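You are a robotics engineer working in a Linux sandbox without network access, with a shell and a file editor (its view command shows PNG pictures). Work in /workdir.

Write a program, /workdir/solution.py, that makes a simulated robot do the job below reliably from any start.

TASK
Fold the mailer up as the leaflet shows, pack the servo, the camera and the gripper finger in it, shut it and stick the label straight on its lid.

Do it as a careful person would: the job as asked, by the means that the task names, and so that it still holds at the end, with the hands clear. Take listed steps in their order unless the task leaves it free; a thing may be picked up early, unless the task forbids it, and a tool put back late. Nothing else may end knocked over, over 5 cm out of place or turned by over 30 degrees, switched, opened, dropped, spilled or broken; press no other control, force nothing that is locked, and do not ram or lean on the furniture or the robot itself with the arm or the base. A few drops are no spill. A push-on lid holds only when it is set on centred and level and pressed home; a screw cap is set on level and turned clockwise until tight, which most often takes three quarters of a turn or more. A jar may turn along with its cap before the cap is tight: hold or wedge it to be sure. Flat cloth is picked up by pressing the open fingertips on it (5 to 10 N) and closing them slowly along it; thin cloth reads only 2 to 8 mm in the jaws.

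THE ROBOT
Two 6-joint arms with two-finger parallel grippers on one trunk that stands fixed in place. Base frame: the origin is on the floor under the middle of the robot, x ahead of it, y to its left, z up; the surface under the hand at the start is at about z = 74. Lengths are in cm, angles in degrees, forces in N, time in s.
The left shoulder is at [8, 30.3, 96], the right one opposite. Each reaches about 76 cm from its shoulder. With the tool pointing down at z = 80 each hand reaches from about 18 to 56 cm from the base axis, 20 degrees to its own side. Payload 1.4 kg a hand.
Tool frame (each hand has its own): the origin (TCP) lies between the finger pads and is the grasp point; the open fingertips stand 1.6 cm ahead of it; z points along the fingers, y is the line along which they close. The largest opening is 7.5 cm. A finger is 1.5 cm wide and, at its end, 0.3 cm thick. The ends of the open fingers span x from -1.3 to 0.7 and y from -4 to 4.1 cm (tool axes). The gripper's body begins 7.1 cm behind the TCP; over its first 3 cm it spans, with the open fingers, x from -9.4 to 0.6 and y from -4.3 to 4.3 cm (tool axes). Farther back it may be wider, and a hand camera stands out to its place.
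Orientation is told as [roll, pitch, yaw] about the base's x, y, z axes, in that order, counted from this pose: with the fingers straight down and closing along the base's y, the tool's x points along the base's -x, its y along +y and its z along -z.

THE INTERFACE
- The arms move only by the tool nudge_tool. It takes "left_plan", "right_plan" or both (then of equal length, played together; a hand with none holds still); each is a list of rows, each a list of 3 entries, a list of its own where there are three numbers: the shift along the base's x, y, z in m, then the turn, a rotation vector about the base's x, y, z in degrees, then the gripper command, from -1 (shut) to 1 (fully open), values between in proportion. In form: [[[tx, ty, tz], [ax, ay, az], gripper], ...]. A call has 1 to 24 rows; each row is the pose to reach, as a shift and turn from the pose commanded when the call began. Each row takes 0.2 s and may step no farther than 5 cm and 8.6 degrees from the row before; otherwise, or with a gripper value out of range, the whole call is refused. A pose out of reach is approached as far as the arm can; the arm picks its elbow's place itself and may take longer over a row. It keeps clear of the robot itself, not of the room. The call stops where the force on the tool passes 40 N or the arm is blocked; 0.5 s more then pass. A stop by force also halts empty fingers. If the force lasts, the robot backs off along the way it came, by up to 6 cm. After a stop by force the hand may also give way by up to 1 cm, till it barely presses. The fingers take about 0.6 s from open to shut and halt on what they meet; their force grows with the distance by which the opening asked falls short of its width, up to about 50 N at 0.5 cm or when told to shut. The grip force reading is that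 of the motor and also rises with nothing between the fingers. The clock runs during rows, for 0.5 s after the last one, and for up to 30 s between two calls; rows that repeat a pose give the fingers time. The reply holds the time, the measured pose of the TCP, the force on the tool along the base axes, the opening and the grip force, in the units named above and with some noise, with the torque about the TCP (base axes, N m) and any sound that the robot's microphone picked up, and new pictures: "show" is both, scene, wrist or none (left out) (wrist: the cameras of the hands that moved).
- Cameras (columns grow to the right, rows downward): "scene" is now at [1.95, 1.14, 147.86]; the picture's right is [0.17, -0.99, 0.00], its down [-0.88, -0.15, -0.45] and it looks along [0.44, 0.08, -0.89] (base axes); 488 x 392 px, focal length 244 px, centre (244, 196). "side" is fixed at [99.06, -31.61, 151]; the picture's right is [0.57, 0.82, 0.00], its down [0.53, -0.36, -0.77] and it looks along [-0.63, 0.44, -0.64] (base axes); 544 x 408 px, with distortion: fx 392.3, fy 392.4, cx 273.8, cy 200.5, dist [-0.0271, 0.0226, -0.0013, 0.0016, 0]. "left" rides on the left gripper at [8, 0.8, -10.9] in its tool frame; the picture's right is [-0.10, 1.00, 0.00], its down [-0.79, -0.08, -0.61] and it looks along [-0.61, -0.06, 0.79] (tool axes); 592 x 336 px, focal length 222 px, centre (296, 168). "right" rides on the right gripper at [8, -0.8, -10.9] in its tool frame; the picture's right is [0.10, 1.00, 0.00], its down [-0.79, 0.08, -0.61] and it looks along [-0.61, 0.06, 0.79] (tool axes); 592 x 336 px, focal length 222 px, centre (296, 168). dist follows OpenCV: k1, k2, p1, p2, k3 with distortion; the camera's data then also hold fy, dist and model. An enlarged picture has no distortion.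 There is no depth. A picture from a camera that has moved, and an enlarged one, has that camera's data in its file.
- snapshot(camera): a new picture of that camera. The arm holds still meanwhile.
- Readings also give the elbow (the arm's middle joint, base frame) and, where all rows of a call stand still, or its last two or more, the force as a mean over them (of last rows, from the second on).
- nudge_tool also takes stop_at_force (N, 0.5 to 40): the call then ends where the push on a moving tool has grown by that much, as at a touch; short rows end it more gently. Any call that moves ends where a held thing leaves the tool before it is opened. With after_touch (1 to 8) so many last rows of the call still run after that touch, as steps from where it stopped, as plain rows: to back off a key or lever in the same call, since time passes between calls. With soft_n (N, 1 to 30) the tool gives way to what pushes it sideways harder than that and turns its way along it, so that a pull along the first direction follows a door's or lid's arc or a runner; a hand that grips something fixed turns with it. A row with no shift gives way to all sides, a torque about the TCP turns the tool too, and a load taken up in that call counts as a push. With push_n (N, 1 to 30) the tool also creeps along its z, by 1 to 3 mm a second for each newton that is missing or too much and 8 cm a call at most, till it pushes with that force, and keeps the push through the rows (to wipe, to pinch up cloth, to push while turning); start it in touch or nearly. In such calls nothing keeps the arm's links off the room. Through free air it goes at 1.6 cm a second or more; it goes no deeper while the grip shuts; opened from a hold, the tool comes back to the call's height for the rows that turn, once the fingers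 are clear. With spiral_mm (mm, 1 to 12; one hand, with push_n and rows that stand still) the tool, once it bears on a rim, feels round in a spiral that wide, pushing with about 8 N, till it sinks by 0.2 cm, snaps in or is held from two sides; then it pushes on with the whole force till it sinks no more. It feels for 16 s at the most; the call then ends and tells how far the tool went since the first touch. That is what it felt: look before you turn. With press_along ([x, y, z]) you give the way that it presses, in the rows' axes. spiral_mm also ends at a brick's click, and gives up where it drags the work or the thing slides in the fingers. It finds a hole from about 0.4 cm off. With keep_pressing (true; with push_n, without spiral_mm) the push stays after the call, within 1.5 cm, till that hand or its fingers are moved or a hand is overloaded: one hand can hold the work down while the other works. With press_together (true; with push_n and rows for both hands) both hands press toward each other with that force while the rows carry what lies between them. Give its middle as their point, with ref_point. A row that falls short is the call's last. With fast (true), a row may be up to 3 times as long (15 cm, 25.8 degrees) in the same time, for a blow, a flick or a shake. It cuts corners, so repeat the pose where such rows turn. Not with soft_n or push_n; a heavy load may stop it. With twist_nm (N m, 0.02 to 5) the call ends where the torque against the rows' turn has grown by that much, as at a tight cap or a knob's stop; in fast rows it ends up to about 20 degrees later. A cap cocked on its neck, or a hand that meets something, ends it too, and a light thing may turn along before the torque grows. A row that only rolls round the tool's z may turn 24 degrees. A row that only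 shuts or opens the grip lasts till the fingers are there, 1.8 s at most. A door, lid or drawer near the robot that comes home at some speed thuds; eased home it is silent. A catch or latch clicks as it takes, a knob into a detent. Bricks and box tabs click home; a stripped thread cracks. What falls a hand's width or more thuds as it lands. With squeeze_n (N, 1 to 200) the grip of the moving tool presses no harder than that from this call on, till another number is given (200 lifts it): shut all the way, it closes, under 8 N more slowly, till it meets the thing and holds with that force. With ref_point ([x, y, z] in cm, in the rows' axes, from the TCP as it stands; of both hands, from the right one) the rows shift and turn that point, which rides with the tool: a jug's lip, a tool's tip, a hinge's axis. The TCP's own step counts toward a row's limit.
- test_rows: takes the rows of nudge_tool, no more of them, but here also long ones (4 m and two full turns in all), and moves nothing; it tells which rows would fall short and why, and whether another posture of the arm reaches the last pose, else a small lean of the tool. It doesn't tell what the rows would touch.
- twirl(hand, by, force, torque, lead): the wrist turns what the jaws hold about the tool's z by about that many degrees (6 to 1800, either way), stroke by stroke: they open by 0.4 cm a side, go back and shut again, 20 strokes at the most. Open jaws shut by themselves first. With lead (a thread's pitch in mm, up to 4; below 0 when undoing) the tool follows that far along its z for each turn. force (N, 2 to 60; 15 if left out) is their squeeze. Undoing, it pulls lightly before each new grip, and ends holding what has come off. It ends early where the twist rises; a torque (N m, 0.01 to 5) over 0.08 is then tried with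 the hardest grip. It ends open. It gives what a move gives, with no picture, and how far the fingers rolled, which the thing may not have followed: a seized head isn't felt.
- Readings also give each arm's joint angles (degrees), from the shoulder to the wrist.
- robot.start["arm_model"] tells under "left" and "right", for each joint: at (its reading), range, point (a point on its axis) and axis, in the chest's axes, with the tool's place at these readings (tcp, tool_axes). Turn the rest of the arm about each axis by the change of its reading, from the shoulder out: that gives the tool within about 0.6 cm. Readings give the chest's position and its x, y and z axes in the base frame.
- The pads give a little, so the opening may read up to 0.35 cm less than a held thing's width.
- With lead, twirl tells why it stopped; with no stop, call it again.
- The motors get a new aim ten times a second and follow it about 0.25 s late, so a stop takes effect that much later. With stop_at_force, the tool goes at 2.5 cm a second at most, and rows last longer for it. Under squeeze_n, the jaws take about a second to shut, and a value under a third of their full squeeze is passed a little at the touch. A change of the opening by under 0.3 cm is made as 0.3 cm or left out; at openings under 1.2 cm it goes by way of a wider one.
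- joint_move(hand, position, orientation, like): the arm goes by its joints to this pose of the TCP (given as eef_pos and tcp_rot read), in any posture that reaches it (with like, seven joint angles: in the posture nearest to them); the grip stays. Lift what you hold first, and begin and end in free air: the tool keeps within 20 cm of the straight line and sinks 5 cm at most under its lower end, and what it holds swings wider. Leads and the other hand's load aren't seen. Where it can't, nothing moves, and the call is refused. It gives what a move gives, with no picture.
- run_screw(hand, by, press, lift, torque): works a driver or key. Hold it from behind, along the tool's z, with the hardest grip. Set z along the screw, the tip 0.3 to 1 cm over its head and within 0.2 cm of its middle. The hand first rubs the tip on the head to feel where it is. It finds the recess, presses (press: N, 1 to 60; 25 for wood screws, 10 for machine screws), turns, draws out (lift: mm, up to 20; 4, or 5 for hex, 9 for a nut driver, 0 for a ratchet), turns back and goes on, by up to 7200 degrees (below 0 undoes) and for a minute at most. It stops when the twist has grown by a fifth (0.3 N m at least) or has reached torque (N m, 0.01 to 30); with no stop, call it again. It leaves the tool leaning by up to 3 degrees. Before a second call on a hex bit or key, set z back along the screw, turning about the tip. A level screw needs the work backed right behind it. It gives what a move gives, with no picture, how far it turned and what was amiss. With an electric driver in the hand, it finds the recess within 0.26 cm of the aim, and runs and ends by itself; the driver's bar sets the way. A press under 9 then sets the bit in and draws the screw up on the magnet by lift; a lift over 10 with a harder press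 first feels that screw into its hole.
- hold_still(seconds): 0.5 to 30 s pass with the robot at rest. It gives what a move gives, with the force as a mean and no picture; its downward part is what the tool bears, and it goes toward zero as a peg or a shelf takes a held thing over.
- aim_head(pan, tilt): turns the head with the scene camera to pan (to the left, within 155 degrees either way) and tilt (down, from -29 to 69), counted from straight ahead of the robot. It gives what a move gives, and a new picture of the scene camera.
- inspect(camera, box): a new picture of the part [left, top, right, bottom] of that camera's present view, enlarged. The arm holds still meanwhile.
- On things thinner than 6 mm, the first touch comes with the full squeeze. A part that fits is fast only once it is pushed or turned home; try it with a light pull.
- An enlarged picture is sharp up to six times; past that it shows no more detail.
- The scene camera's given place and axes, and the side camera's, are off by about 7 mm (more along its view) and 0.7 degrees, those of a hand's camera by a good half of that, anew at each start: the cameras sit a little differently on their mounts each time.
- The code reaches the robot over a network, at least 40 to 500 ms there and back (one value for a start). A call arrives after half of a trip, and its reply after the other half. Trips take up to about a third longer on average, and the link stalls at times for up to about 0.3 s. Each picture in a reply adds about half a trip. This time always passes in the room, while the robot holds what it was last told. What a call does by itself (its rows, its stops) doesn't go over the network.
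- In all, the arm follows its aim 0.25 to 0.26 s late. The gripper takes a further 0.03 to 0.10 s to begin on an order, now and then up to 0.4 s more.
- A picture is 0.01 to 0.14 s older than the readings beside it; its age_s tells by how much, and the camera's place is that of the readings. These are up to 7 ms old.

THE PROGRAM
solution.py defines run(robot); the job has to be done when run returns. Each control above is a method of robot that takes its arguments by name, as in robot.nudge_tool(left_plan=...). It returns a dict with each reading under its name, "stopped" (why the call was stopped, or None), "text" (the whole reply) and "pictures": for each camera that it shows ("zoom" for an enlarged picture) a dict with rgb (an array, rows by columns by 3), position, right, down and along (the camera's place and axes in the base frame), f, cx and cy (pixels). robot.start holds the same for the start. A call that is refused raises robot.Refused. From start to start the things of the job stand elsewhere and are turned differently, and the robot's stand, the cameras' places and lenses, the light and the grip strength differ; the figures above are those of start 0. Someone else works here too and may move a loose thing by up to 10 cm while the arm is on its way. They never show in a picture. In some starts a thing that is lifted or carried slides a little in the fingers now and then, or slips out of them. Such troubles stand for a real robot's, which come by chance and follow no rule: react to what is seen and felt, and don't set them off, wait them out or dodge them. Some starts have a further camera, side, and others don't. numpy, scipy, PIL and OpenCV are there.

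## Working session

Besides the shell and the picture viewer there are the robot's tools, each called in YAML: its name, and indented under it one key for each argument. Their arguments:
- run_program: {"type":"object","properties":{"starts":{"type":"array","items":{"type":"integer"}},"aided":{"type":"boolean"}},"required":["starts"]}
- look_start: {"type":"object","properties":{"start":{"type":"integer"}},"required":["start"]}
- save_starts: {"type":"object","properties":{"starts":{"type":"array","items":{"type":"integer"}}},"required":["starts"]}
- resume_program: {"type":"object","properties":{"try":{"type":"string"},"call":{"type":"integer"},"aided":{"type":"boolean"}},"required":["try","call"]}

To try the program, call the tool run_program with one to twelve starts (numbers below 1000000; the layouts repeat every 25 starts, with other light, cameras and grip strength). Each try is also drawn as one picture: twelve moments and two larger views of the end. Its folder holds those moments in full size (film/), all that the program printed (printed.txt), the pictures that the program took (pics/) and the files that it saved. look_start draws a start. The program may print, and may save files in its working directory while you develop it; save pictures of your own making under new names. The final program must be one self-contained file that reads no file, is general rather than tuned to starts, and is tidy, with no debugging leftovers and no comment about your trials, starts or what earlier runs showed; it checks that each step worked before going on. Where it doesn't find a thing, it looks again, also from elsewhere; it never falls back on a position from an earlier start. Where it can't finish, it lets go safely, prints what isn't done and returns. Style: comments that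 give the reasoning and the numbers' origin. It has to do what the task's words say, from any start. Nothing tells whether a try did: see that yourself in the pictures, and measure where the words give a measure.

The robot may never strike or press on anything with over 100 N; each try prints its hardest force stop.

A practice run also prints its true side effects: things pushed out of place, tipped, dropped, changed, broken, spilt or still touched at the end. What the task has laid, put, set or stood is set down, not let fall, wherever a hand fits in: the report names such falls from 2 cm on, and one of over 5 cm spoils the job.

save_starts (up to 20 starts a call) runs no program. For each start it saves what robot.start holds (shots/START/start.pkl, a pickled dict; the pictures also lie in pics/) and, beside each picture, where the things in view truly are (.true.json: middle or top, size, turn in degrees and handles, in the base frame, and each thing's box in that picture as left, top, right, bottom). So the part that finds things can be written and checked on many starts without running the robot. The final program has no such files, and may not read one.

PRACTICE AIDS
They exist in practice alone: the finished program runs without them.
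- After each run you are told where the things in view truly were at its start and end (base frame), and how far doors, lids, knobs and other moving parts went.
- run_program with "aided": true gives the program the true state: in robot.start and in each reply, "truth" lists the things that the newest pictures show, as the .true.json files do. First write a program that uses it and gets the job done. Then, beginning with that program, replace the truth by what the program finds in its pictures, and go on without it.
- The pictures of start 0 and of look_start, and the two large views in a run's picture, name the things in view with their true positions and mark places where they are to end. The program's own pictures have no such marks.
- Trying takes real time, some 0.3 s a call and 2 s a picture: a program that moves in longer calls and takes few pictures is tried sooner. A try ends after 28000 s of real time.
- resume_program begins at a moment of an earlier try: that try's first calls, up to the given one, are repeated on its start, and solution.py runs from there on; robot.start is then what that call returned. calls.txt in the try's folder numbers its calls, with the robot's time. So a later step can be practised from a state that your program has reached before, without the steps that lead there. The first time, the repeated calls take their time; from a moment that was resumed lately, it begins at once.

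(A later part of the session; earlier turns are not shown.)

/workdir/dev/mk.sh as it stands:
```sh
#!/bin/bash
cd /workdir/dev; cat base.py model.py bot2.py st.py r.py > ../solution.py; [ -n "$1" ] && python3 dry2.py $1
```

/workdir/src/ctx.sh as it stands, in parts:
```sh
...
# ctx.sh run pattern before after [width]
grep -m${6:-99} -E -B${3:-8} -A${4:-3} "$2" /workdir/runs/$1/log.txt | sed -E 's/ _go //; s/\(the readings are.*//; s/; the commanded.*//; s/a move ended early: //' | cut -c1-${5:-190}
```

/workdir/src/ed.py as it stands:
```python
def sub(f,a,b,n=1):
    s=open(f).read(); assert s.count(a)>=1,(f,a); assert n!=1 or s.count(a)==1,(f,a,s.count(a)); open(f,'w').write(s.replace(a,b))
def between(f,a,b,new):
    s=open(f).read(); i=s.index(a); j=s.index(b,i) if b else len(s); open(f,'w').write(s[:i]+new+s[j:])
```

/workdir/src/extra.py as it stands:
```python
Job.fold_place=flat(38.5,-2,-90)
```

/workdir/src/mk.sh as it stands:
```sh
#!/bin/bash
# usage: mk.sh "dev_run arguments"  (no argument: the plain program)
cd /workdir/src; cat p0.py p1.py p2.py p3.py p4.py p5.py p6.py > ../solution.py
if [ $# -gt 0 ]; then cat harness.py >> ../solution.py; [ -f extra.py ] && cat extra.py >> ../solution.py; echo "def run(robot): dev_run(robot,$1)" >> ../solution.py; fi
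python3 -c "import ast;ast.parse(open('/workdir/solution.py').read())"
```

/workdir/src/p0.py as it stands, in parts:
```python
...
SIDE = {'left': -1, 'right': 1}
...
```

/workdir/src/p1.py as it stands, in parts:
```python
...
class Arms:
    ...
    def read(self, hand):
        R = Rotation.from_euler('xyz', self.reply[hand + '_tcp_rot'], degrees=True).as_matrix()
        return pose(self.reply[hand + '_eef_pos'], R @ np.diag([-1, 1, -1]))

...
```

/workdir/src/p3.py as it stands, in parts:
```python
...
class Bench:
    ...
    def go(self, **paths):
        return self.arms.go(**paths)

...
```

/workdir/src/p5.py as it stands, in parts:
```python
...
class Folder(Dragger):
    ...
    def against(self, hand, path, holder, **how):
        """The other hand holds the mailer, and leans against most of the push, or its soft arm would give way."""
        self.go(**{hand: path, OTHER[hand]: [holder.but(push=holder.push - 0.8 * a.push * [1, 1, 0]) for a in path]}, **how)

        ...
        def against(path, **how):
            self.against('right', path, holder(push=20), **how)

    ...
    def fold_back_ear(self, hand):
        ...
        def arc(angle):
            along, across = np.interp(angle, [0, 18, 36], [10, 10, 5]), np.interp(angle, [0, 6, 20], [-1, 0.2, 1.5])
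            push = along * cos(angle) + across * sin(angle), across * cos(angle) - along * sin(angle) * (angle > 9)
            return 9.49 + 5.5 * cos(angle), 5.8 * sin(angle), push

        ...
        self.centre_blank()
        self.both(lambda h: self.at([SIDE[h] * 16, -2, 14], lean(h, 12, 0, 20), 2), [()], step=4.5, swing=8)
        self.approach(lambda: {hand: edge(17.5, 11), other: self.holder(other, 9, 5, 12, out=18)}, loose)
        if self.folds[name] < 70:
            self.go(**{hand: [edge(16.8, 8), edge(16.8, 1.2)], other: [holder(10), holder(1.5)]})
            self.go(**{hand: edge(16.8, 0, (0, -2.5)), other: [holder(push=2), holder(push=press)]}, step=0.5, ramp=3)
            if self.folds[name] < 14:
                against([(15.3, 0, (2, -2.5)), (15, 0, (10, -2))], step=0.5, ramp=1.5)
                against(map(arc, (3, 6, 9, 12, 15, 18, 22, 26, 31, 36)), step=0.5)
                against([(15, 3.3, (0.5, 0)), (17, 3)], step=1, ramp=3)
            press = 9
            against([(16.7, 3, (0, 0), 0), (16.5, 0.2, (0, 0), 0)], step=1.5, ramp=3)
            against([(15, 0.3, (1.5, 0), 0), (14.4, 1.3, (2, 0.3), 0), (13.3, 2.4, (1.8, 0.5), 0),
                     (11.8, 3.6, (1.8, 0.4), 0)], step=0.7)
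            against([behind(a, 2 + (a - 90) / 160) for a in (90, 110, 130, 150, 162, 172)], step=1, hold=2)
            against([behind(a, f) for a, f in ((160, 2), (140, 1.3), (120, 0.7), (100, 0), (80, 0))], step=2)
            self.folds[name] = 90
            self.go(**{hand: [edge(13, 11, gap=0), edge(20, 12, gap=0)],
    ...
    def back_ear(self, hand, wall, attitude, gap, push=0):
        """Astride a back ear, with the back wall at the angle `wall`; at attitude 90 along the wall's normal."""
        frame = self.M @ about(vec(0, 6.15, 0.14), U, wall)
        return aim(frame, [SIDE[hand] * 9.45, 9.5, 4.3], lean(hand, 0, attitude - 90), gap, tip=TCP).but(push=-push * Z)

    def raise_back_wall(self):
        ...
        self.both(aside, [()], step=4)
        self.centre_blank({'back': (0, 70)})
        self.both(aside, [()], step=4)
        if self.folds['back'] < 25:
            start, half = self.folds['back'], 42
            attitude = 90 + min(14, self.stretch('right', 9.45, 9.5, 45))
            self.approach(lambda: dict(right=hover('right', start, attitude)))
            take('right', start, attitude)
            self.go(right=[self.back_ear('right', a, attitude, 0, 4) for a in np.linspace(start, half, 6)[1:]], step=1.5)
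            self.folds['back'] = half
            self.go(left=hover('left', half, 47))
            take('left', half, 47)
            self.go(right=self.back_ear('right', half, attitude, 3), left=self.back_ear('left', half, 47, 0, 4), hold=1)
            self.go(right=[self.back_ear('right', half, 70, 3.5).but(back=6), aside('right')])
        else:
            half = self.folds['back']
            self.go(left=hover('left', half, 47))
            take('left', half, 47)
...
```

```bash
cd /workdir; cat runs/087_start133/log.txt | sed -E 's/ _go //; s/\(the readings are.*//; s/; the commanded.*//' | cut -c1-180 | head -150
```

```text
=== 7,0 folding the left back ear call 146 t 0 18:23:52
147 LOOK [ 38.9  -4.1 -92.8] err [ 0.6 -0.   0.2] n 173  
148   l[-16.1,-2.1,13.9] e[-0.1,-0.1,-0.1] F[-1,-2,0] g1.99 r[16.0,-2.0,13.8] e[0,0,-0.2] F[-1,-2,-1] g2.03  MAI(38.3,-4.1,0.2,-93) SER(48.0,22.3,0.9,-179) CAM(42.3,30.0,0.9,-1) GR
149   l[-17.7,8.8,11.1] e[-0.2,-0.2,-0.1] F[-1,-2,0] g1.99 r[8.8,5.2,11.8] e[-0.2,0.2,-0.2] F[1,-2,0] g00  
150 LOOK [ 38.9  -4.1 -92.8] err [ 0.6 -0.   0.2] n 260  {'Lbe': 0}
151   l[-16.9,8.9,1.4] e[-0.1,-0.1,0.1] F[0,0,1] g1.99 r[2.4,5.0,1.5] e[-0.1,0,0] F[0,1,2] g00  
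152   l[-17.0,8.4,0.2] e[-0.2,-0.6,0] F[-1,-2,4] g1.99 r[2.9,4.6,0] e[0.4,-0.4,-0.3] F[0,1,19] g00  
153   l[-14.8,8.8,0.3] e[0.2,-0.2,0.1] F[-12,-2,3] g2.06 r[2.5,4.5,0.1] e[0,-0.5,-0.2] F[9,-1,19] g00  
154   l[-14.3,8.8,3.1] e[-0.4,-0.2,-0.5] F[-6,0,2] g2.03 r[2.7,4.6,0] e[0.2,-0.4,-0.3] F[5,-2,19] g00  Lbe=29 
155   l[-17.2,8.9,2.9] e[-0.2,-0.1,-0.3] F[1,2,0] g1.99 r[2.8,4.6,0] e[0.3,-0.4,-0.3] F[2,-1,19] g00  Lbe=9 
156   l[-16.6,9.0,0.4] e[-0.1,0,0] F[-1,-1,1] g00 r[2.7,4.6,0.2] e[0.2,-0.4,-0.1] F[1,1,11] g00  
157   l[-13.4,8.9,3.9] e[-1.6,-0.1,0.2] F[-4,0,3] g00 r[2.7,4.6,0.2] e[0.2,-0.4,-0.1] F[1,0,10] g00  Lbe=49 
158   l[-5.4,8.9,1.1] e[-0.1,-0.1,-0.3] F[0,-1,2] g00 r[2.8,4.7,0.2] e[0.3,-0.3,-0.1] F[1,0,10] g00  Lbe=172 
159   l[-11.1,8.6,3.9] e[-0.3,-0.4,-0.5] F[0,1,-1] g00 r[2.7,4.6,0.2] e[0.2,-0.4,-0.1] F[1,-1,11] g00  Lbe=92 
160   l[-20.3,9.0,11.9] e[-0.3,0,-0.3] F[1,1,-1] g00 r[12.1,3.1,12.0] e[0.1,0.1,0] F[-1,2,0] g00  
161 LOOK [ 38.9  -4.1 -92.8] err [ 0.6 -0.   0.2] n 291  {'Lbe': 92}
=== 8,0 folding the right back ear call 161 t 361 18:25:18
162 LOOK [ 38.9  -4.1 -92.8] err [ 0.6 -0.   0.2] n 291  
163   l[-16.2,-2.2,13.8] e[-0.2,-0.2,-0.2] F[1,-1,-1] g1.99 r[16.1,-1.9,13.9] e[0.1,0.1,-0.1] F[1,1,1] g1.99  
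164   l[-9.0,4.9,12.1] e[0,-0.1,0.1] F[-2,-3,0] g00 r[17.5,9.1,11.1] e[0,0.1,0.1] F[0,-4,1] g1.99  
165 LOOK [ 38.9  -4.1 -92.8] err [ 0.6 -0.   0.2] n 269  {'Rbe': 0}
166   l[-2.5,4.9,1.6] e[0,-0.1,0.1] F[1,0,1] g00 r[16.7,9.0,1.2] e[-0.1,0,0] F[1,0,0] g1.99  
167   l[-3.0,4.4,0.3] e[-0.5,-0.6,0.1] F[-2,1,22] g00 r[16.8,9.0,0.1] e[0,0,0.1] F[1,-1,3] g1.99  
168   l[-2.7,4.3,0.4] e[-0.2,-0.7,0.2] F[-9,-2,23] g00 r[14.8,9.1,0.1] e[-0.2,0.1,0.1] F[11,-1,3] g2.06  
169   l[-2.9,4.4,0.4] e[-0.4,-0.6,0.1] F[-5,-1,22] g00 r[14.2,9.2,3.1] e[0.3,0.2,-0.3] F[4,0,1] g2.03  Rbe=31 
170   l[-3.0,4.4,0.3] e[-0.5,-0.6,0.1] F[-2,-1,22] g00 r[17.0,9.0,2.8] e[0,0,-0.2] F[0,2,0] g1.99  Rbe=10 
171   l[-2.9,4.5,0.4] e[-0.4,-0.5,0.1] F[-1,-1,13] g00 r[16.6,8.9,0.2] e[0.1,-0.1,0] F[0,0,0] g00  
172   l[-2.8,4.5,0.4] e[-0.3,-0.5,0.1] F[-2,0,12] g00 r[12.8,9.1,4.1] e[1.0,0.1,0.5] F[4,-1,2] g00  Rbe=57 
173   l[-2.8,4.5,0.4] e[-0.3,-0.5,0.1] F[-1,-1,14] g00 r[5.4,9.1,0.9] e[0.1,0.1,-0.3] F[2,-2,2] g00  Rbe=172 
174   l[-2.8,4.5,0.4] e[-0.3,-0.5,0.1] F[-2,0,13] g00 r[10.7,8.9,4.0] e[0,-0.1,-0.3] F[1,-2,-1] g00  Rbe=92 
175   l[-12.4,2.9,11.9] e[-0.4,-0.1,-0.1] F[1,1,-1] g00 r[20.2,8.9,11.8] e[0.2,-0.1,-0.2] F[-1,2,-1] g00  
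176 LOOK [ 38.9  -4.1 -92.8] err [ 0.6 -0.   0.2] n 293  {'Rbe': 93}
=== 9,0 folding the right side call 176 t 396 18:26:39
177   l[-19.3,-2.9,14.1] e[-0.3,0.1,0.1] F[1,2,0] g3.50 r[18.9,-2.9,14.0] e[-0.1,0.1,0] F[0,1,-1] g3.50  
178 LOOK [ 38.9  -4.1 -92.8] err [ 0.6 -0.   0.2] n 289  {'B': 0}
179   l[-19.3,-3.0,14.1] e[-0.3,0,0.1] F[0,2,-1] g3.50 r[18.9,-2.9,14.1] e[-0.1,0.1,0.1] F[1,0,0] g3.50  
180   r[9.5,8.7,9.4] e[0.1,-0.1,0.1] F[2,-4,0] g3.50  
181 LOOK [ 38.9  -4.1 -92.8] err [ 0.6 -0.   0.2] n 262  
182   r[9.4,9.6,4.4] e[0,0.1,0.1] F[2,-4,0] g3.50  
183   r[9.4,9.6,4.4] e[0,0.1,0.1] F[1,-1,1] g0.21  
184   r[9.6,5.6,5.4] e[0.2,-0.2,0] F[0,1,5] g0.21  B=41 
185   l[-9.4,5.5,11.0] e[0.1,0.2,0.6] F[-2,-4,0] g3.50  
186   l[-9.8,5.6,5.6] e[-0.3,-0.3,0.2] F[-2,-2,0] g3.50  
187   l[-9.5,6.8,6.2] e[0,1.0,0.7] F[3,4,4] g0.21  Lbe=90 
188   l[-9.5,6.7,6.2] e[-0.1,0.8,0.7] F[0,0,6] g0.21 r[9.7,5.5,5.3] e[0.3,-0.4,-0.2] F[0,0,0] g3.01  
189   r[19.1,-3.0,14.0] e[0.1,0,0] F[0,1,0] g3.50  
190   l[-8.8,2.6,5.3] e[0.7,0.7,1.9] F[-2,-3,18] g0.21  B=88 
191   l[-9.5,1.5,4.0] e[-0.1,-0.4,0.7] F[-4,-7,23] g0.21  MAI(37.7,-4.3,0.1,-95) Lfe=97 
=== 9,1 folding the right side call 191 t 423 18:27:41
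192   r[24.4,-1.5,9.8] e[0,0,-0.2] F[-1,-1,0] g5.00  
193 LOOK [ 38.3  -4.4 -94.6] err [ 0.6 -0.1  0.4] n 148  {'Ro': -1}
194   r[18.9,-1.7,2.5] e[0,-0.2,-0.3] F[0,0,1] g5.00  
195   r[18.8,-1.5,3.1] e[-0.1,0,0] F[-1,-1,0] g0.21  Ri=59 
196   r[10.9,-1.4,10.6] e[-0.1,0.1,-0.1] F[4,1,-1] g0.21  Ro=80 Ri=21 Lbe=93 
197   r[9.8,-1.4,10.7] e[-0.5,0.1,0] F[3,1,0] g0.21  Lfe=100 Ro=87 Ri=18 
198   r[15.0,-1.4,9.5] e[-0.2,0.1,-0.1] F[-3,1,-2] g0.21  Ro=54 Ri=31 
199   r[15.1,-1.5,9.4] e[0,0,-0.1] F[0,2,-1] g3.01  Ro=43 Ri=38 
200   r[15.5,-1.4,14.6] e[-0.1,0.1,0.1] F[-1,0,-1] g3.01  
=== 9,2 folding the right side call 200 t 439 18:28:37
201   r[20.7,2.7,7.5] e[0,-0.1,-0.2] F[0,-1,2] g2.48  
202   r[12.8,3.2,8.2] e[-0.6,0.4,0.7] F[1,1,0] g6.19  Ro=77 Ri=56 
203   r[11.1,3.0,8.0] e[-0.5,0.2,0.5] F[2,-1,0] g6.51  Ro=85 Ri=60 Rt=3 
204   r[8.4,2.6,7.5] e[-0.8,-0.2,0.2] F[2,-1,2] g6.09  Ro=88 Ri=73 
205   r[8.1,2.9,6.5] e[0.2,0.1,-0.1] F[3,0,3] g6.12  Ri=81 Rt=6 
206   r[8.1,3.1,5.7] e[0.5,0.3,0] F[4,-1,4] g5.53  Ri=95 Rt=9 
207   r[8.2,3.2,4.9] e[0.5,0.4,0.2] F[6,-1,3] g4.87  Ri=109 
208   r[8.5,3.3,4.2] e[0.5,0.5,0.4] F[6,-3,7] g3.92  Ri=123 
209   r[8.8,3.4,3.9] e[0.2,0.6,0.8] F[4,-3,10] g3.11  Rfe=90 Ri=120 Rt=26 
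210   r[9.2,3.4,3.7] e[0.1,0.6,0.9] F[6,-5,13] g2.31  Rt=37 
=== 9,3 folding the right side call 210 t 455 18:29:26
211   r[9.4,-3.2,8.2] e[-0.1,0,0.9] F[4,-12,23] g1.96  MAI(38.2,-4.2,0.1,-94) Rt=46 
212   r[9.4,-3.1,7.8] e[-0.1,0.1,0.5] F[3,-4,19] g2.17  Ri=113 Rt=49 
213   r[9.7,-3.4,7.3] e[0.2,-0.2,0.1] F[1,-5,29] g2.06  
214   r[9.6,-2.9,7.7] e[0.1,0.3,0.4] F[2,-1,18] g1.54  Rt=57 Rbe=90 
215   r[9.8,-3.2,7.2] e[0.3,0,0] F[3,-2,25] g1.36  Rt=60 
216   r[9.8,-2.7,7.7] e[0.3,0.5,0.4] F[1,-1,16] g0.94  Ri=117 
217   r[9.8,-3.0,7.2] e[0.3,0.2,0] F[1,0,25] g1.26  Ri=112 Rt=64 
218   r[9.7,-2.7,7.6] e[0.2,0.5,0.3] F[1,2,17] g0.88  Rt=68 
219   r[9.8,-3.0,7.2] e[0.3,0.2,0] F[2,0,26] g1.15  Ri=108 
220   r[9.7,-2.6,7.6] e[0.2,0.6,0.3] F[2,0,17] g0.94  Rt=74 
221   r[9.8,-2.9,7.1] e[0.3,0.3,-0.1] F[2,0,26] g1.26  Rt=70 
222   r[9.7,-2.6,7.5] e[0.2,0.6,0.2] F[2,1,12] g0.94  Ri=100 Rt=80 heard: click, click
223   r[9.9,-3.0,7.0] e[0.4,0.2,-0.2] F[2,0,26] g1.33  
224   r[9.9,-2.8,7.3] e[0.4,0.4,0] F[1,6,15] g0.91  Lfe=93 Ri=92 Rt=89 
225   r[9.9,-2.9,6.9] e[0.4,0.3,-0.3] F[0,3,24] g1.23  
226   r[9.1,-2.6,7.9] e[-0.4,0.6,0.4] F[0,1,-1] g2.52  
=== 9,4 folding the right side call 226 t 498 18:31:23
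227   r[9.3,-1.0,4.5] e[-0.2,0,0] F[1,-2,1] g2.52  MAI(37.8,-3.9,0.2,-97) Lfe=96 Lbe=95 
228   r[9.5,-1.0,4.5] e[0,0,0] F[0,1,0] g0.88  
229   l[-9.8,2.5,4.1] e[-0.3,0.6,0.7] F[-1,-2,4] g0.21 r[9.6,-1.0,4.3] e[0.1,0,-0.2] F[-1,-2,10] g0.88  
230   l[-9.3,2.0,3.8] e[0.1,0.2,0.4] F[0,1,-1] g2.48  Lfe=93 Lbe=92 
231   l[-20.1,-2.9,14.2] e[-0.1,0.1,0.2] F[2,2,-1] g3.50  F=88 
=== 10,0 folding the left side call 231 t 508 18:31:54
=== 10,1 folding the left side call 231 t 508 18:31:55
232   l[-24.5,-1.7,9.8] e[-0.2,-0.2,-0.2] F[1,-1,0] g5.00  
233 LOOK [ 38.5  -3.9 -97.3] err [ 0.6 -0.  -0.3] n 53  {'Lo': -1}
234   l[-18.9,-1.7,2.6] e[-0.1,-0.2,-0.2] F[0,0,1] g5.00  
235   l[-18.8,-1.7,3.2] e[0,-0.2,0] F[0,-1,0] g0.21  Li=54 Lt=5 Lo=3 
236   l[-11.2,-1.5,10.6] e[-0.2,0,-0.1] F[-4,0,1] g0.21  Li=23 Lt=-1 Lo=76 
237   l[-9.6,-1.5,10.7] e[0.7,0,0.1] F[-3,1,0] g0.21  Li=18 Lo=87 
238   l[-15.0,-1.4,9.4] e[0.1,0.1,-0.2] F[2,3,-2] g0.21  Li=32 Lo=52 
239   l[-15.2,-1.4,9.4] e[-0.1,0.1,-0.2] F[2,1,-1] g3.01  Lo=45 
240   l[-15.7,-1.4,14.5] e[-0.2,0.1,0] F[1,0,0] g3.01  
=== 10,2 folding the left side call 240 t 524 18:32:47
241   l[-20.8,2.7,7.5] e[-0.1,-0.1,-0.1] F[0,0,1] g2.48  Lo=42 
242   l[-12.8,3.3,8.6] e[0.6,0.5,1.1] F[0,-1,0] g6.19  Li=46 Lt=3 Lo=77 
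243   l[-11.1,3.0,8.1] e[0.5,0.2,0.6] F[-2,-1,2] g6.51  Li=52 Lo=85 
244   l[-8.4,2.6,7.7] e[0.8,-0.2,0.4] F[-1,-1,2] g6.09  Li=63 Lt=7 Lo=90 
245   l[-7.9,2.7,6.9] e[0.1,-0.1,0.3] F[-4,-2,4] g6.12  Li=72 
246   l[-7.7,2.9,5.8] e[-0.1,0.1,0.1] F[-2,0,2] g5.63  Li=89 Lt=12 
247   l[-7.8,2.9,4.8] e[-0.1,0.1,0.1] F[-4,0,3] g4.76  Li=111 
248   l[-8.0,2.8,3.9] e[0,0,0.1] F[-2,0,3] g3.88  Li=128 Lt=9 
249   l[-8.5,2.8,3.4] e[0.1,0,0.3] F[-2,-2,4] g2.69  Lfe=90 Li=139 Lt=14 
253   l[-9.0,2.9,3.3] e[0.1,0.1,0.5] F[-2,-2,7] g1.75  Li=129 Lt=38 
=== 10,3 folding the left side call 253 t 545 18:33:44
257   l[-9.3,-3.6,8.0] e[0.2,-0.4,0.7] F[-2,-6,20] g1.71  Li=124 Lt=45 
260   l[-9.7,3.9,3.5] e[0,0,0] F[0,0,2] g0.84  MAI(38.2,-4.1,0.4,-97,t2) Li=117 Lt=63 stopped in row 12 (left hand): the force on the tool passed its limit at 44 N 
261   l[-9.8,-3.9,7.2] e[-0.3,-0.7,0] F[-3,-6,34] g1.26  MAI(37.9,-4.2,0.2,-99) Li=106 Lt=70 
262   l[-9.6,-3.4,7.6] e[-0.1,-0.2,0.3] F[-1,-3,24] g0.91  Li=98 Lt=82 heard: click, click
263   l[-9.7,-3.7,7.0] e[-0.2,-0.5,-0.2] F[-2,-3,31] g1.29  Li=90 Lt=90 Lbe=90 
264   l[-9.6,-3.3,7.5] e[-0.1,-0.1,0.2] F[0,-2,20] g0.94  
265   l[-9.7,-3.6,7.0] e[-0.2,-0.4,-0.2] F[-1,-1,27] g1.23  
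266   l[-8.9,-2.8,7.7] e[0.6,0.4,0.2] F[0,1,-1] g2.52  
=== 10,4 folding the left side call 266 t 574 18:35:17
267   l[-9.6,-1.1,4.5] e[-0.1,-0.1,0] F[-1,-2,1] g2.52 r[9.6,-1.0,4.5] e[0.1,0,0] F[1,-1,2] g0.88  MAI(37.7,-3.5,0.2,-98) 
268   l[-9.9,-1.2,4.5] e[-0.4,-0.2,0] F[-1,-2,0] g0.88  
269   l[-9.9,-1.4,4.4] e[-0.4,-0.4,-0.1] F[-1,-3,2] g0.88 r[9.8,-1.3,4.5] e[0.3,-0.3,0] F[1,-1,0] g0.88  MAI(42.8,-0.8,0.2,-91) 
270   l[-9.8,-1.2,4.4] e[-0.3,-0.2,-0.1] F[-2,-2,0] g0.88 r[9.7,-1.1,4.5] e[0.2,-0.1,0] F[2,-1,0] g0.88  
271   l[-9.6,-0.9,4.4] e[-0.1,0.1,-0.1] F[1,1,0] g2.97 r[9.7,-1.0,4.5] e[0.2,0,0] F[1,-1,0] g2.97  
272   l[-9.6,-4.6,11.9] e[-0.1,-0.1,-0.1] F[1,3,0] g2.97 r[9.5,-4.6,11.9] e[0,-0.1,-0.1] F[0,0,-1] g2.97  
=== end call 272 t 584 18:35:42
STATE Rfe=90 Lfe=90 F=88 Li=90 Lt=89 Lo=90 Ro=90 Ri=90 Rt=90 Lbe=90 Rbe=90 B=88 Lw=0 lid=-2 Rw=0
```

```bash
cd /workdir/src; rm -f extra.py; python3 - <<'E'
from ed import *
sub('p5.py',"[SIDE[hand] * 9.45, 9.5, 4.3]","[SIDE[hand] * 9.45, 10.3, 3.95]")
s=open('p5.py').read(); s=s.replace(", 47, ",", 49, ").replace(", 47)",", 49)"); open('p5.py','w').write(s)
sub('p5.py',"np.interp(angle, [0, 18, 36], [10, 10, 5])","np.interp(angle, [0, 18, 36, 48], [10, 10, 5, 3])")
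sub('p5.py',"(3, 6, 9, 12, 15, 18, 22, 26, 31, 36)","(3, 6, 9, 12, 15, 18, 22, 26, 31, 36, 42, 48)")
sub('p5.py',"against([(15, 3.3, (0.5, 0)), (17, 3)], step=1, ramp=3)","against([(14.3, 4, (0.5, 0)), (17, 3.3)], step=1, ramp=3)")
E
grep -n "49" p5.py | head -20; python3 dry.py "[16]" -v 2>&1 | grep -A32 -E "= folding the right side|= bending the flap" | cut -c1-200 | head -70; ./mk.sh "tries=3"
```

```text
189:            return aim(wall, vec(s * 9.49, -6.15, 3.6) + 4 * along - off * normal, R, 0, push * normal)
217:            return 9.49 + 5.5 * cos(angle), 5.8 * sin(angle), push
220:            return (9.49 + 4.3 * cos(angle) + 0.5 * sin(angle), 0.14 + 4.3 * sin(angle) - 0.5 * cos(angle),
276:            self.go(left=hover('left', half, 49))
277:            take('left', half, 49)
278:            self.go(right=self.back_ear('right', half, attitude, 3), left=self.back_ear('left', half, 49, 0, 4), hold=1)
282:            self.go(left=hover('left', half, 49))
283:            take('left', half, 49)
284:        self.go(left=[self.back_ear('left', a, 49, 0, 5) for a in np.linspace(half, 92, 6)[1:]], step=1.5)
285:        self.go(left=self.back_ear('left', 92, 49, 0, 12), ramp=3)
355:                self.go(**{hand: [palm(7.3, 0, 21, near) for near in (54, 49, 59, 54)]}, swing=3, ramp=3,
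373:        self.go(right=self.side_wall('right', 0, 10), left=self.back_ear('left', 92, 49, 0), ramp=4)
374:        self.go(left=self.back_ear('left', 92, 49, 2.5), hold=1)
  = folding the right side 107 212
   112 [r fa-right back ear 0.1] [r fb-right back ear 0.1]
   113 [r fa-right back ear 0.1] [r fb-right back ear 0.1] [r cam-front 0.3]
   116 [l fa-left back ear 0.2] [l fb-left back ear 0.2]
   117 [l fa-left wing 0.1] [l fb-lid 0.2] [r cam-right front ear 0.2]
   119 [l fa-left back ear 0.1] [l fb-left back ear 0.1] [l fb-left front ear 0.1] [l body-left front ear 0.3]
   120 [l cam-table 0.7] [l fa-left wall 0.1] [l fb-left wall 0.1] [l body-front 0.1]
   130 [r fa-right inner 0.2] [r fb-right inner 0.2]
   133 [r fa-right inner 0.1]
   134 [r fa-right inner 0.1] [r fb-right wall 0.3] [r body-right inner 0.4]
   135 [r fa-right inner 0.1] [r fb-right rim 0.1] [r body-right inner 0.0]
   136 [r fa-right inner 0.1] [r fb-right wall 0.1] [r body-right inner 0.1]
   137 [r fa-right inner 0.1] [r fb-right rim 0.1] [r body-right inner 0.1]
   138 [r fa-right inner 0.1] [r fb-right back ear 0.0] [r body-right inner 0.1] [r motor-right inner 0.2]
   139 [r fa-right inner 0.0] [r body-right front ear 0.1] [r cam-table -0.2]
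   140 [r cam-table -2.2] [r fa-right wall 0.0] [r body-right inner 0.1] [r fa-right rim 0.2] [r body-right wall 0.1] [r motor-right wall 0.1] [r body-right front ear 0.1] [r body-table 0.7] [r body-f
   141 [r cam-table -1.8] [r fa-right wall 0.1] [r body-right wall 0.1] [r motor-right wall 0.2] [r body-table -0.4] [r body-right front ear 0.1]
   142 [r cam-table -0.4] [r fa-right inner 0.1] [r body-front 0.1] [r fb-right wall 0.3]
   143 [r fb-right rim 0.4]
   144 [r fa-right front ear 0.1] [r fb-right front ear 0.1]
   145 [l fa-left back ear 0.2] [l fb-left back ear 0.2] [r fa-right wall 0.1]
  = folding the left side 147 269
   157 [l fb-left inner 0.2] [l fa-left inner 0.2]
   160 [l fb-left inner 0.1]
   161 [l fa-left wall 0.2] [l fb-left inner 0.1]
   162 [l fa-left rim 0.1] [l fb-left inner 0.1] [l body-left inner 0.0]
   163 [l fa-left wall 0.1] [l fb-left inner 0.1] [l body-left inner 0.0]
   164 [l fa-left inner 0.0] [l fb-left inner 0.1] [l body-left inner 0.1]
   165 [l fa-left rim 0.0] [l fb-left inner 0.0] [l body-left inner 0.1] [l motor-left inner 0.1]
   166 [l fb-left inner 0.0] [l body-left inner 0.1] [l cam-table -0.1] [l body-front 0.1]
   167 [l cam-table -1.9] [l fb-left wall 0.0] [l body-front 0.1] [l body-left wall 0.1] [l motor-left wall 0.4] [l body-table 0.9] [l body-left inner 0.1] [l body-left rim 0.1]
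   168 [l cam-table -1.5] [l fb-left wall 0.1] [l body-left front ear 0.1] [l motor-front 0.2] [l body-table -0.1] [l body-left wall 0.1]
   169 [l cam-table -0.2] [l fb-left wall 0.0] [l body-front 0.1] [l fa-left wall 0.3]
--
  = bending the flap 223 385
   224 [l cam-table 0.3] [l fa-left rim 0.3] [l fb-left wing 0.1] [r fa-right wing 0.3] [r fb-right wing 0.3]
   228 [r J6 3.9]
   229 [r J6 3.6]
   230 [r J6 3.6]
   231 [l fa-left wing 0.2] [l fb-left wing 0.2] [r J6 3.8]
   235 [l elbow 47.8]
   236 [l fb-back 0.3] [l body-lid 0.5]
   237 [l fa-back 0.1] [l fb-lid 0.1] [l body-lid 0.1]
   238 [l fb-back 0.1] [l body-lid 0.1]
   239 [l fb-back 0.1] [l body-lid 0.3]
   240 [l fb-back 0.2] [l body-lid 0.5]
   243 [l fb-back 0.4] [l body-lid 0.3]
  = shutting the lid 244 417
   247 [l fb-lid 0.4] [l body-lid 0.4]
   250 [l fb-back 0.1] [l body-lid 0.1]
   251 [l fb-back 0.1] [l body-lid 0.1] [l fb-lid 0.0]
   252 [l fb-back 0.0] [l body-lid 0.1] [r fa-flap 0.2]
   253 [l fa-back 0.4] [l fb-lid 0.1] [l body-lid 0.1] [r fa-flap 0.1]
   254 [l fb-back 0.1] [l body-lid 0.2] [r fb-flap 0.3]
   255 [l fb-back 0.3] [l body-lid 0.3] [r fb-flap 0.0]
   256 [l fb-back 0.4] [l body-lid 0.5] [r fb-flap 0.4] [r body-flap 0.4]
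   257 [l fb-back 0.3] [l body-lid 0.4] [r body-flap 0.5]
   258 [l fb-back 0.3] [l body-lid 0.3] [r fb-flap 0.0]
   259 [l fb-back 0.2] [l body-lid 0.3] [r fb-flap 0.0]
   260 [r fb-flap 0.5]
   262 [l fb-back 0.3]
   263 [l fb-back 0.4]
   264 [r fa-flap 0.0] [r fb-flap 0.0] [r fa-front 0.4] [r fb-front 0.2] [r body-flap 0.1] [r body-lid 0.0]
   265 [l elbow 47.6]
  = sticking the label on 267 455
   269 [r fb-fixture 0.3]
   271 [r fa-fixture -1.3]
```

```bash
cd /workdir/src; python3 - <<'E'
from ed import *
sub('p5.py',"""            self.go(right=[self.back_ear('right', a, attitude, 0, 4) for a in np.linspace(start, half, 6)[1:]], step=1.5)
""","""            self.go(right=[self.back_ear('right', *a, 0, 4) for a in np.linspace((start, attitude), (half, 89), 6)[1:]], step=1.5)
""")
sub('p5.py',"self.back_ear('right', half, attitude, 3)","self.back_ear('right', half, 89, 3)")
E
python3 dry.py "[16]" -v -u 10 2>&1 | grep -A6 -E "= folding the right side" | cut -c1-200 ; ./mk.sh "tries=3"
```

```text
  = folding the right side 107 212
   112 [r fa-right back ear 0.1] [r fb-right back ear 0.1]
   113 [r fa-right back ear 0.1] [r fb-right back ear 0.1]
   116 [l fa-left back ear 0.2] [l fb-left back ear 0.2]
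   117 [l fa-left wing 0.1] [l fb-lid 0.2]
   119 [l fa-left back ear 0.1] [l fb-left back ear 0.1] [l fb-left front ear 0.1] [l body-left front ear 0.3]
   120 [l cam-table 0.7] [l fa-left wall 0.1] [l fb-left wall 0.1] [l body-front 0.1]
```

run_program:
  starts: [152,166,155,158,160,161,164,171,172,163,165,167]
  aided: true

```text
start 152: the program ran to its end; ended at 904 s after 489 calls; force stops 1, the hardest at 40 N; side effects: none; picture: runs/088_start152/film.png
truly, at the start (base frame, cm): mailer middle [47.7, -8.1, 74.1], turned 33.0 degrees; servo middle [38.4, 31.2, 74.9], turned 81.0 degrees; mailer inside top [47.4, -7.7, 74.3], turned 33.0 degrees; camera middle [51.1, 39.9, 74.9], turned 95.0 degrees; gripper finger middle [62.5, 33.1, 74.9], turned 26.0 degrees; label middle [65.7, -31.1, 81.5], turned -82.0 degrees; mailer left inner wall middle [30.4, -19.4, 74.1], turned to -0.0 degrees (shut 90.0, open 0.0); mailer left front ear middle [42.6, -22.6, 74.1], turned to -0.0 degrees (shut 90.0, open 0.0); mailer left wall top middle [33.4, -17.3, 74.1], turned to -0.0 degrees (shut 90.0, open 0.0); mailer left outer wall middle [36.6, -15.3, 74.1], turned to -0.0 degrees (shut 90.0, open 0.0); mailer left back ear middle [32.3, -6.9, 74.1], turned to 0.0 degrees (shut 90.0, open 0.0); mailer front wall middle [52.9, -16.0, 74.1], turned to 0.0 degrees (shut 90.0, open 0.0); mailer tuck flap middle [32.4, 15.4, 74.1], turned to -0.0 degrees (shut 90.0, open 0.0)
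truly, at the end (base frame, cm): mailer middle [43.8, 1.5, 74.1], turned -79.0 degrees; servo middle [42.8, 6.2, 75.2], turned 10.0 degrees; mailer inside top [44.2, 1.6, 74.3], turned -79.0 degrees; camera middle [42.7, 0.7, 75.2], turned 10.0 degrees; gripper finger middle [44.5, -3.8, 75.2], turned 8.0 degrees; label middle [44.5, -1.0, 80.9], turned -78.0 degrees; mailer left wall top middle [42.0, 10.8, 81.0], turned to 89.2 degrees (shut 90.0, open 0.0); mailer left front ear middle [38.6, 10.2, 77.5], turned to 89.5 degrees (shut 90.0, open 0.0); mailer left outer wall middle [41.9, 11.2, 77.6], turned to 89.6 degrees (shut 90.0, open 0.0); mailer left lid wing middle [42.2, 10.1, 78.2], turned to 88.9 degrees (shut 90.0, open 0.0); mailer left inner wall middle [42.1, 10.5, 77.6], turned to 90.5 degrees (shut 90.0, open 0.0); mailer left back ear middle [45.3, 11.5, 77.4], turned to 89.6 degrees (shut 90.0, open 0.0); mailer right front ear middle [42.2, -8.5, 77.5], turned to 89.5 degrees (shut 90.0, open 0.0); mailer right wall top middle [45.6, -7.9, 81.0], turned to 85.5 degrees (shut 90.0, open 0.0); mailer right outer wall middle [45.6, -8.2, 77.6], turned to 89.6 degrees (shut 90.0, open 0.0); mailer right inner wall middle [45.5, -7.5, 77.7], turned to 93.9 degrees (shut 90.0, open 0.0)
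truly, parts that move: mailer left inner wall turns from 90 (shut) to 0 (open) degrees: -0 at the start, -0 to 140.7 on the way, 90.5 at the end; mailer left front ear turns from 90 (shut) to 0 (open) degrees: -0 at the start, -7 to 172 on the way, 89.5 at the end; mailer left wall top turns from 90 (shut) to 0 (open) degrees: -0 at the start, -1.7 to 91.5 on the way, 89.2 at the end; mailer left outer wall turns from 90 (shut) to 0 (open) degrees: -0 at the start, -0.1 to 90.4 on the way, 89.6 at the end; mailer left back ear turns from 90 (shut) to 0 (open) degrees: 0 at the start, -0.1 to 172 on the way, 89.6 at the end; mailer front wall turns from 90 (shut) to 0 (open) degrees: 0 at the start, 0 to 138.4 on the way, 89.3 at the end; mailer tuck flap turns from 90 (shut) to 0 (open) degrees: -0 at the start, -0.3 to 121.3 on the way, 88.5 at the end; mailer right lid wing turns from 90 (shut) to 0 (open) degrees: 0 at the start, -0.5 to 95.2 on the way, 89.1 at the end

start 166: the program ran to its end; ended at 261 s after 139 calls; force stops 0; side effects: spares box is still touched; picture: runs/088_start166/film.png
truly, at the start (base frame, cm): mailer middle [47.6, -10.9, 74.1], turned -113.0 degrees; servo middle [41.4, 41.0, 74.9], turned 12.0 degrees; mailer inside top [48.0, -11.1, 74.3], turned -113.0 degrees; camera middle [39.4, 15.8, 74.9], turned 131.0 degrees; gripper finger middle [53.7, 34.1, 74.9], turned -50.0 degrees; label middle [56.3, -36.9, 81.5], turned -120.0 degrees; mailer right inner wall middle [39.7, -30.0, 74.1], turned to 0.0 degrees (shut 90.0, open 0.0); mailer right wall top middle [41.1, -26.6, 74.1], turned to 0.0 degrees (shut 90.0, open 0.0); mailer left front ear middle [43.6, 4.0, 74.1], turned to -0.0 degrees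 (shut 90.0, open 0.0); mailer right outer wall middle [42.5, -23.1, 74.1], turned to 0.0 degrees (shut 90.0, open 0.0); mailer right front ear middle [34.2, -18.6, 74.1], turned to -0.0 degrees (shut 90.0, open 0.0); mailer right back ear middle [51.6, -25.8, 74.1], turned to 0.0 degrees (shut 90.0, open 0.0); mailer front wall middle [38.8, -7.3, 74.1], turned to 0.0 degrees (shut 90.0, open 0.0); label feeder middle [60.0, -39.0, 77.7], turned -120.0 degrees; mailer left wall top middle [54.1, 4.8, 74.1], turned to 0.0 degrees (shut 90.0, open 0.0); mailer left inner wall middle [55.6, 8.2, 74.1], turned to 0.0 degrees (shut 90.0, open 0.0)
truly, at the end (base frame, cm): mailer middle [46.5, 1.6, 74.1], turned -89.0 degrees; servo middle [41.4, 41.0, 74.9], turned 12.0 degrees; mailer inside top [46.9, 1.6, 74.3], turned -89.0 degrees; camera middle [35.5, 33.7, 74.9], turned -150.0 degrees; gripper finger middle [53.7, 34.1, 74.9], turned -50.0 degrees; label middle [56.3, -36.9, 81.5], turned -120.0 degrees; mailer front wall middle [37.0, 1.5, 74.2], turned to 0.0 degrees (shut 90.0, open 0.0); mailer back wall middle [56.1, 1.8, 74.2], turned to 0.0 degrees (shut 90.0, open 0.0); mailer left outer wall middle [46.3, 14.9, 74.1], turned to -0.0 degrees (shut 90.0, open 0.0); mailer left back ear middle [55.7, 14.0, 74.2], turned to 0.3 degrees (shut 90.0, open 0.0); mailer right front ear middle [37.3, -10.8, 74.2], turned to 0.2 degrees (shut 90.0, open 0.0); mailer left wall top middle [46.3, 18.6, 74.2], turned to 0.8 degrees (shut 90.0, open 0.0); mailer left front ear middle [36.9, 13.7, 74.2], turned to 0.3 degrees (shut 90.0, open 0.0); mailer left inner wall middle [46.2, 21.6, 76.2], turned to 36.8 degrees (shut 90.0, open 0.0); mailer right outer wall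 middle [46.7, -11.6, 74.2], turned to 0.8 degrees (shut 90.0, open 0.0); mailer lid middle [65.5, 1.9, 74.1], turned to -0.0 degrees (shut 90.0, open 0.0)
truly, parts that move: mailer right inner wall turns from 90 (shut) to 0 (open) degrees: 0 at the start, 0 to 102.3 on the way, 49.8 at the end; mailer right wall top turns from 90 (shut) to 0 (open) degrees: 0 at the start, 0 to 11.1 on the way, 0.9 at the end; mailer left front ear turns from 90 (shut) to 0 (open) degrees: -0 at the start, -0 to 0.3 on the way, 0.3 at the end; mailer right outer wall turns from 90 (shut) to 0 (open) degrees: 0 at the start, -0.1 to 11.3 on the way, 0.8 at the end; mailer right front ear turns from 90 (shut) to 0 (open) degrees: -0 at the start, -0 to 0.2 on the way, 0.2 at the end; mailer right back ear turns from 90 (shut) to 0 (open) degrees: 0 at the start, 0 to 0.2 on the way, 0.2 at the end; mailer front wall turns from 90 (shut) to 0 (open) degrees: 0 at the start, 0 to 1.8 on the way, 0 at the end; mailer left wall top turns from 90 (shut) to 0 (open) degrees: 0 at the start, -1.8 to 11.7 on the way, 0.8 at the end
STOP Stopped('a move ended early: stopped in row 12 (left hand): the arm was blocked (hand on something outside); the commanded pose is now the measured one')

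start 155: the program ran to its end; ended at 922 s after 452 calls; force stops 0; side effects: none; picture: runs/088_start155/film.png
truly, at the start (base frame, cm): mailer middle [34.2, 8.1, 74.1], turned -110.0 degrees; servo middle [54.1, 45.6, 74.9], turned 45.0 degrees; mailer inside top [34.6, 8.0, 74.3], turned -110.0 degrees; camera middle [57.5, 30.6, 74.9], turned -30.0 degrees; gripper finger middle [40.7, 37.7, 74.9], turned 2.0 degrees; label middle [39.1, -31.7, 81.5], turned -76.0 degrees; mailer right outer wall middle [29.7, -4.3, 74.1], turned to 0.0 degrees (shut 90.0, open 0.0); mailer right wall top middle [28.4, -7.8, 74.1], turned to 0.0 degrees (shut 90.0, open 0.0); mailer right front ear middle [21.2, -0.2, 74.1], turned to -0.0 degrees (shut 90.0, open 0.0); mailer right inner wall middle [27.1, -11.3, 74.1], turned to 0.0 degrees (shut 90.0, open 0.0); mailer right back ear middle [38.9, -6.6, 74.1], turned to 0.0 degrees (shut 90.0, open 0.0); mailer front wall middle [25.3, 11.4, 74.1], turned to 0.0 degrees (shut 90.0, open 0.0); mailer back wall middle [43.2, 4.8, 74.1], turned to -0.0 degrees (shut 90.0, open 0.0); mailer right lid wing middle [48.2, -9.0, 74.1], turned to 0.0 degrees (shut 90.0, open 0.0); mailer lid middle [52.0, 1.6, 74.1], turned to -0.0 degrees (shut 90.0, open 0.0); mailer left front ear middle [29.6, 22.9, 74.1], turned to -0.0 degrees (shut 90.0, open 0.0)
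truly, at the end (base frame, cm): mailer middle [44.0, 2.2, 74.1], turned -80.0 degrees; servo middle [41.8, 6.7, 75.2], turned 8.0 degrees; mailer inside top [44.3, 2.3, 74.3], turned -80.0 degrees; camera middle [43.5, 1.5, 75.2], turned 10.0 degrees; gripper finger middle [45.0, -3.1, 75.2], turned 10.0 degrees; label middle [44.5, 0.1, 80.9], turned -79.0 degrees; label feeder middle [43.3, -30.7, 77.7], turned -76.0 degrees; mailer left wall top middle [42.3, 11.6, 81.0], turned to 88.4 degrees (shut 90.0, open 0.0); mailer left front ear middle [38.9, 10.9, 77.5], turned to 89.6 degrees (shut 90.0, open 0.0); mailer left outer wall middle [42.2, 11.9, 77.6], turned to 89.6 degrees (shut 90.0, open 0.0); mailer left lid wing middle [42.5, 10.8, 78.2], turned to 89.0 degrees (shut 90.0, open 0.0); mailer left inner wall middle [42.3, 11.2, 77.6], turned to 91.1 degrees (shut 90.0, open 0.0); mailer left back ear middle [45.5, 12.2, 77.4], turned to 89.6 degrees (shut 90.0, open 0.0); mailer right front ear middle [42.3, -7.8, 77.5], turned to 89.6 degrees (shut 90.0, open 0.0); mailer right wall top middle [45.6, -7.2, 81.0], turned to 87.8 degrees (shut 90.0, open 0.0); mailer right outer wall middle [45.7, -7.5, 77.6], turned to 89.6 degrees (shut 90.0, open 0.0)
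truly, parts that move: mailer right outer wall turns from 90 (shut) to 0 (open) degrees: 0 at the start, -0.1 to 92.3 on the way, 89.6 at the end; mailer right wall top turns from 90 (shut) to 0 (open) degrees: 0 at the start, -2.2 to 89.9 on the way, 87.8 at the end; mailer right front ear turns from 90 (shut) to 0 (open) degrees: -0 at the start, -9.4 to 172 on the way, 89.6 at the end; mailer right inner wall turns from 90 (shut) to 0 (open) degrees: 0 at the start, 0 to 118.6 on the way, 91.6 at the end; mailer right back ear turns from 90 (shut) to 0 (open) degrees: 0 at the start, 0 to 172 on the way, 89.6 at the end; mailer front wall turns from 90 (shut) to 0 (open) degrees: 0 at the start, 0 to 139.6 on the way, 89.3 at the end; mailer back wall turns from 90 (shut) to 0 (open) degrees: -0 at the start, -0 to 91.1 on the way, 91.1 at the end; mailer right lid wing turns from 90 (shut) to 0 (open) degrees: 0 at the start, 0 to 95.3 on the way, 89.1 at the end

start 158: the program ran to its end; ended at 647 s after 300 calls; force stops 0; side effects: none; picture: runs/088_start158/film.png
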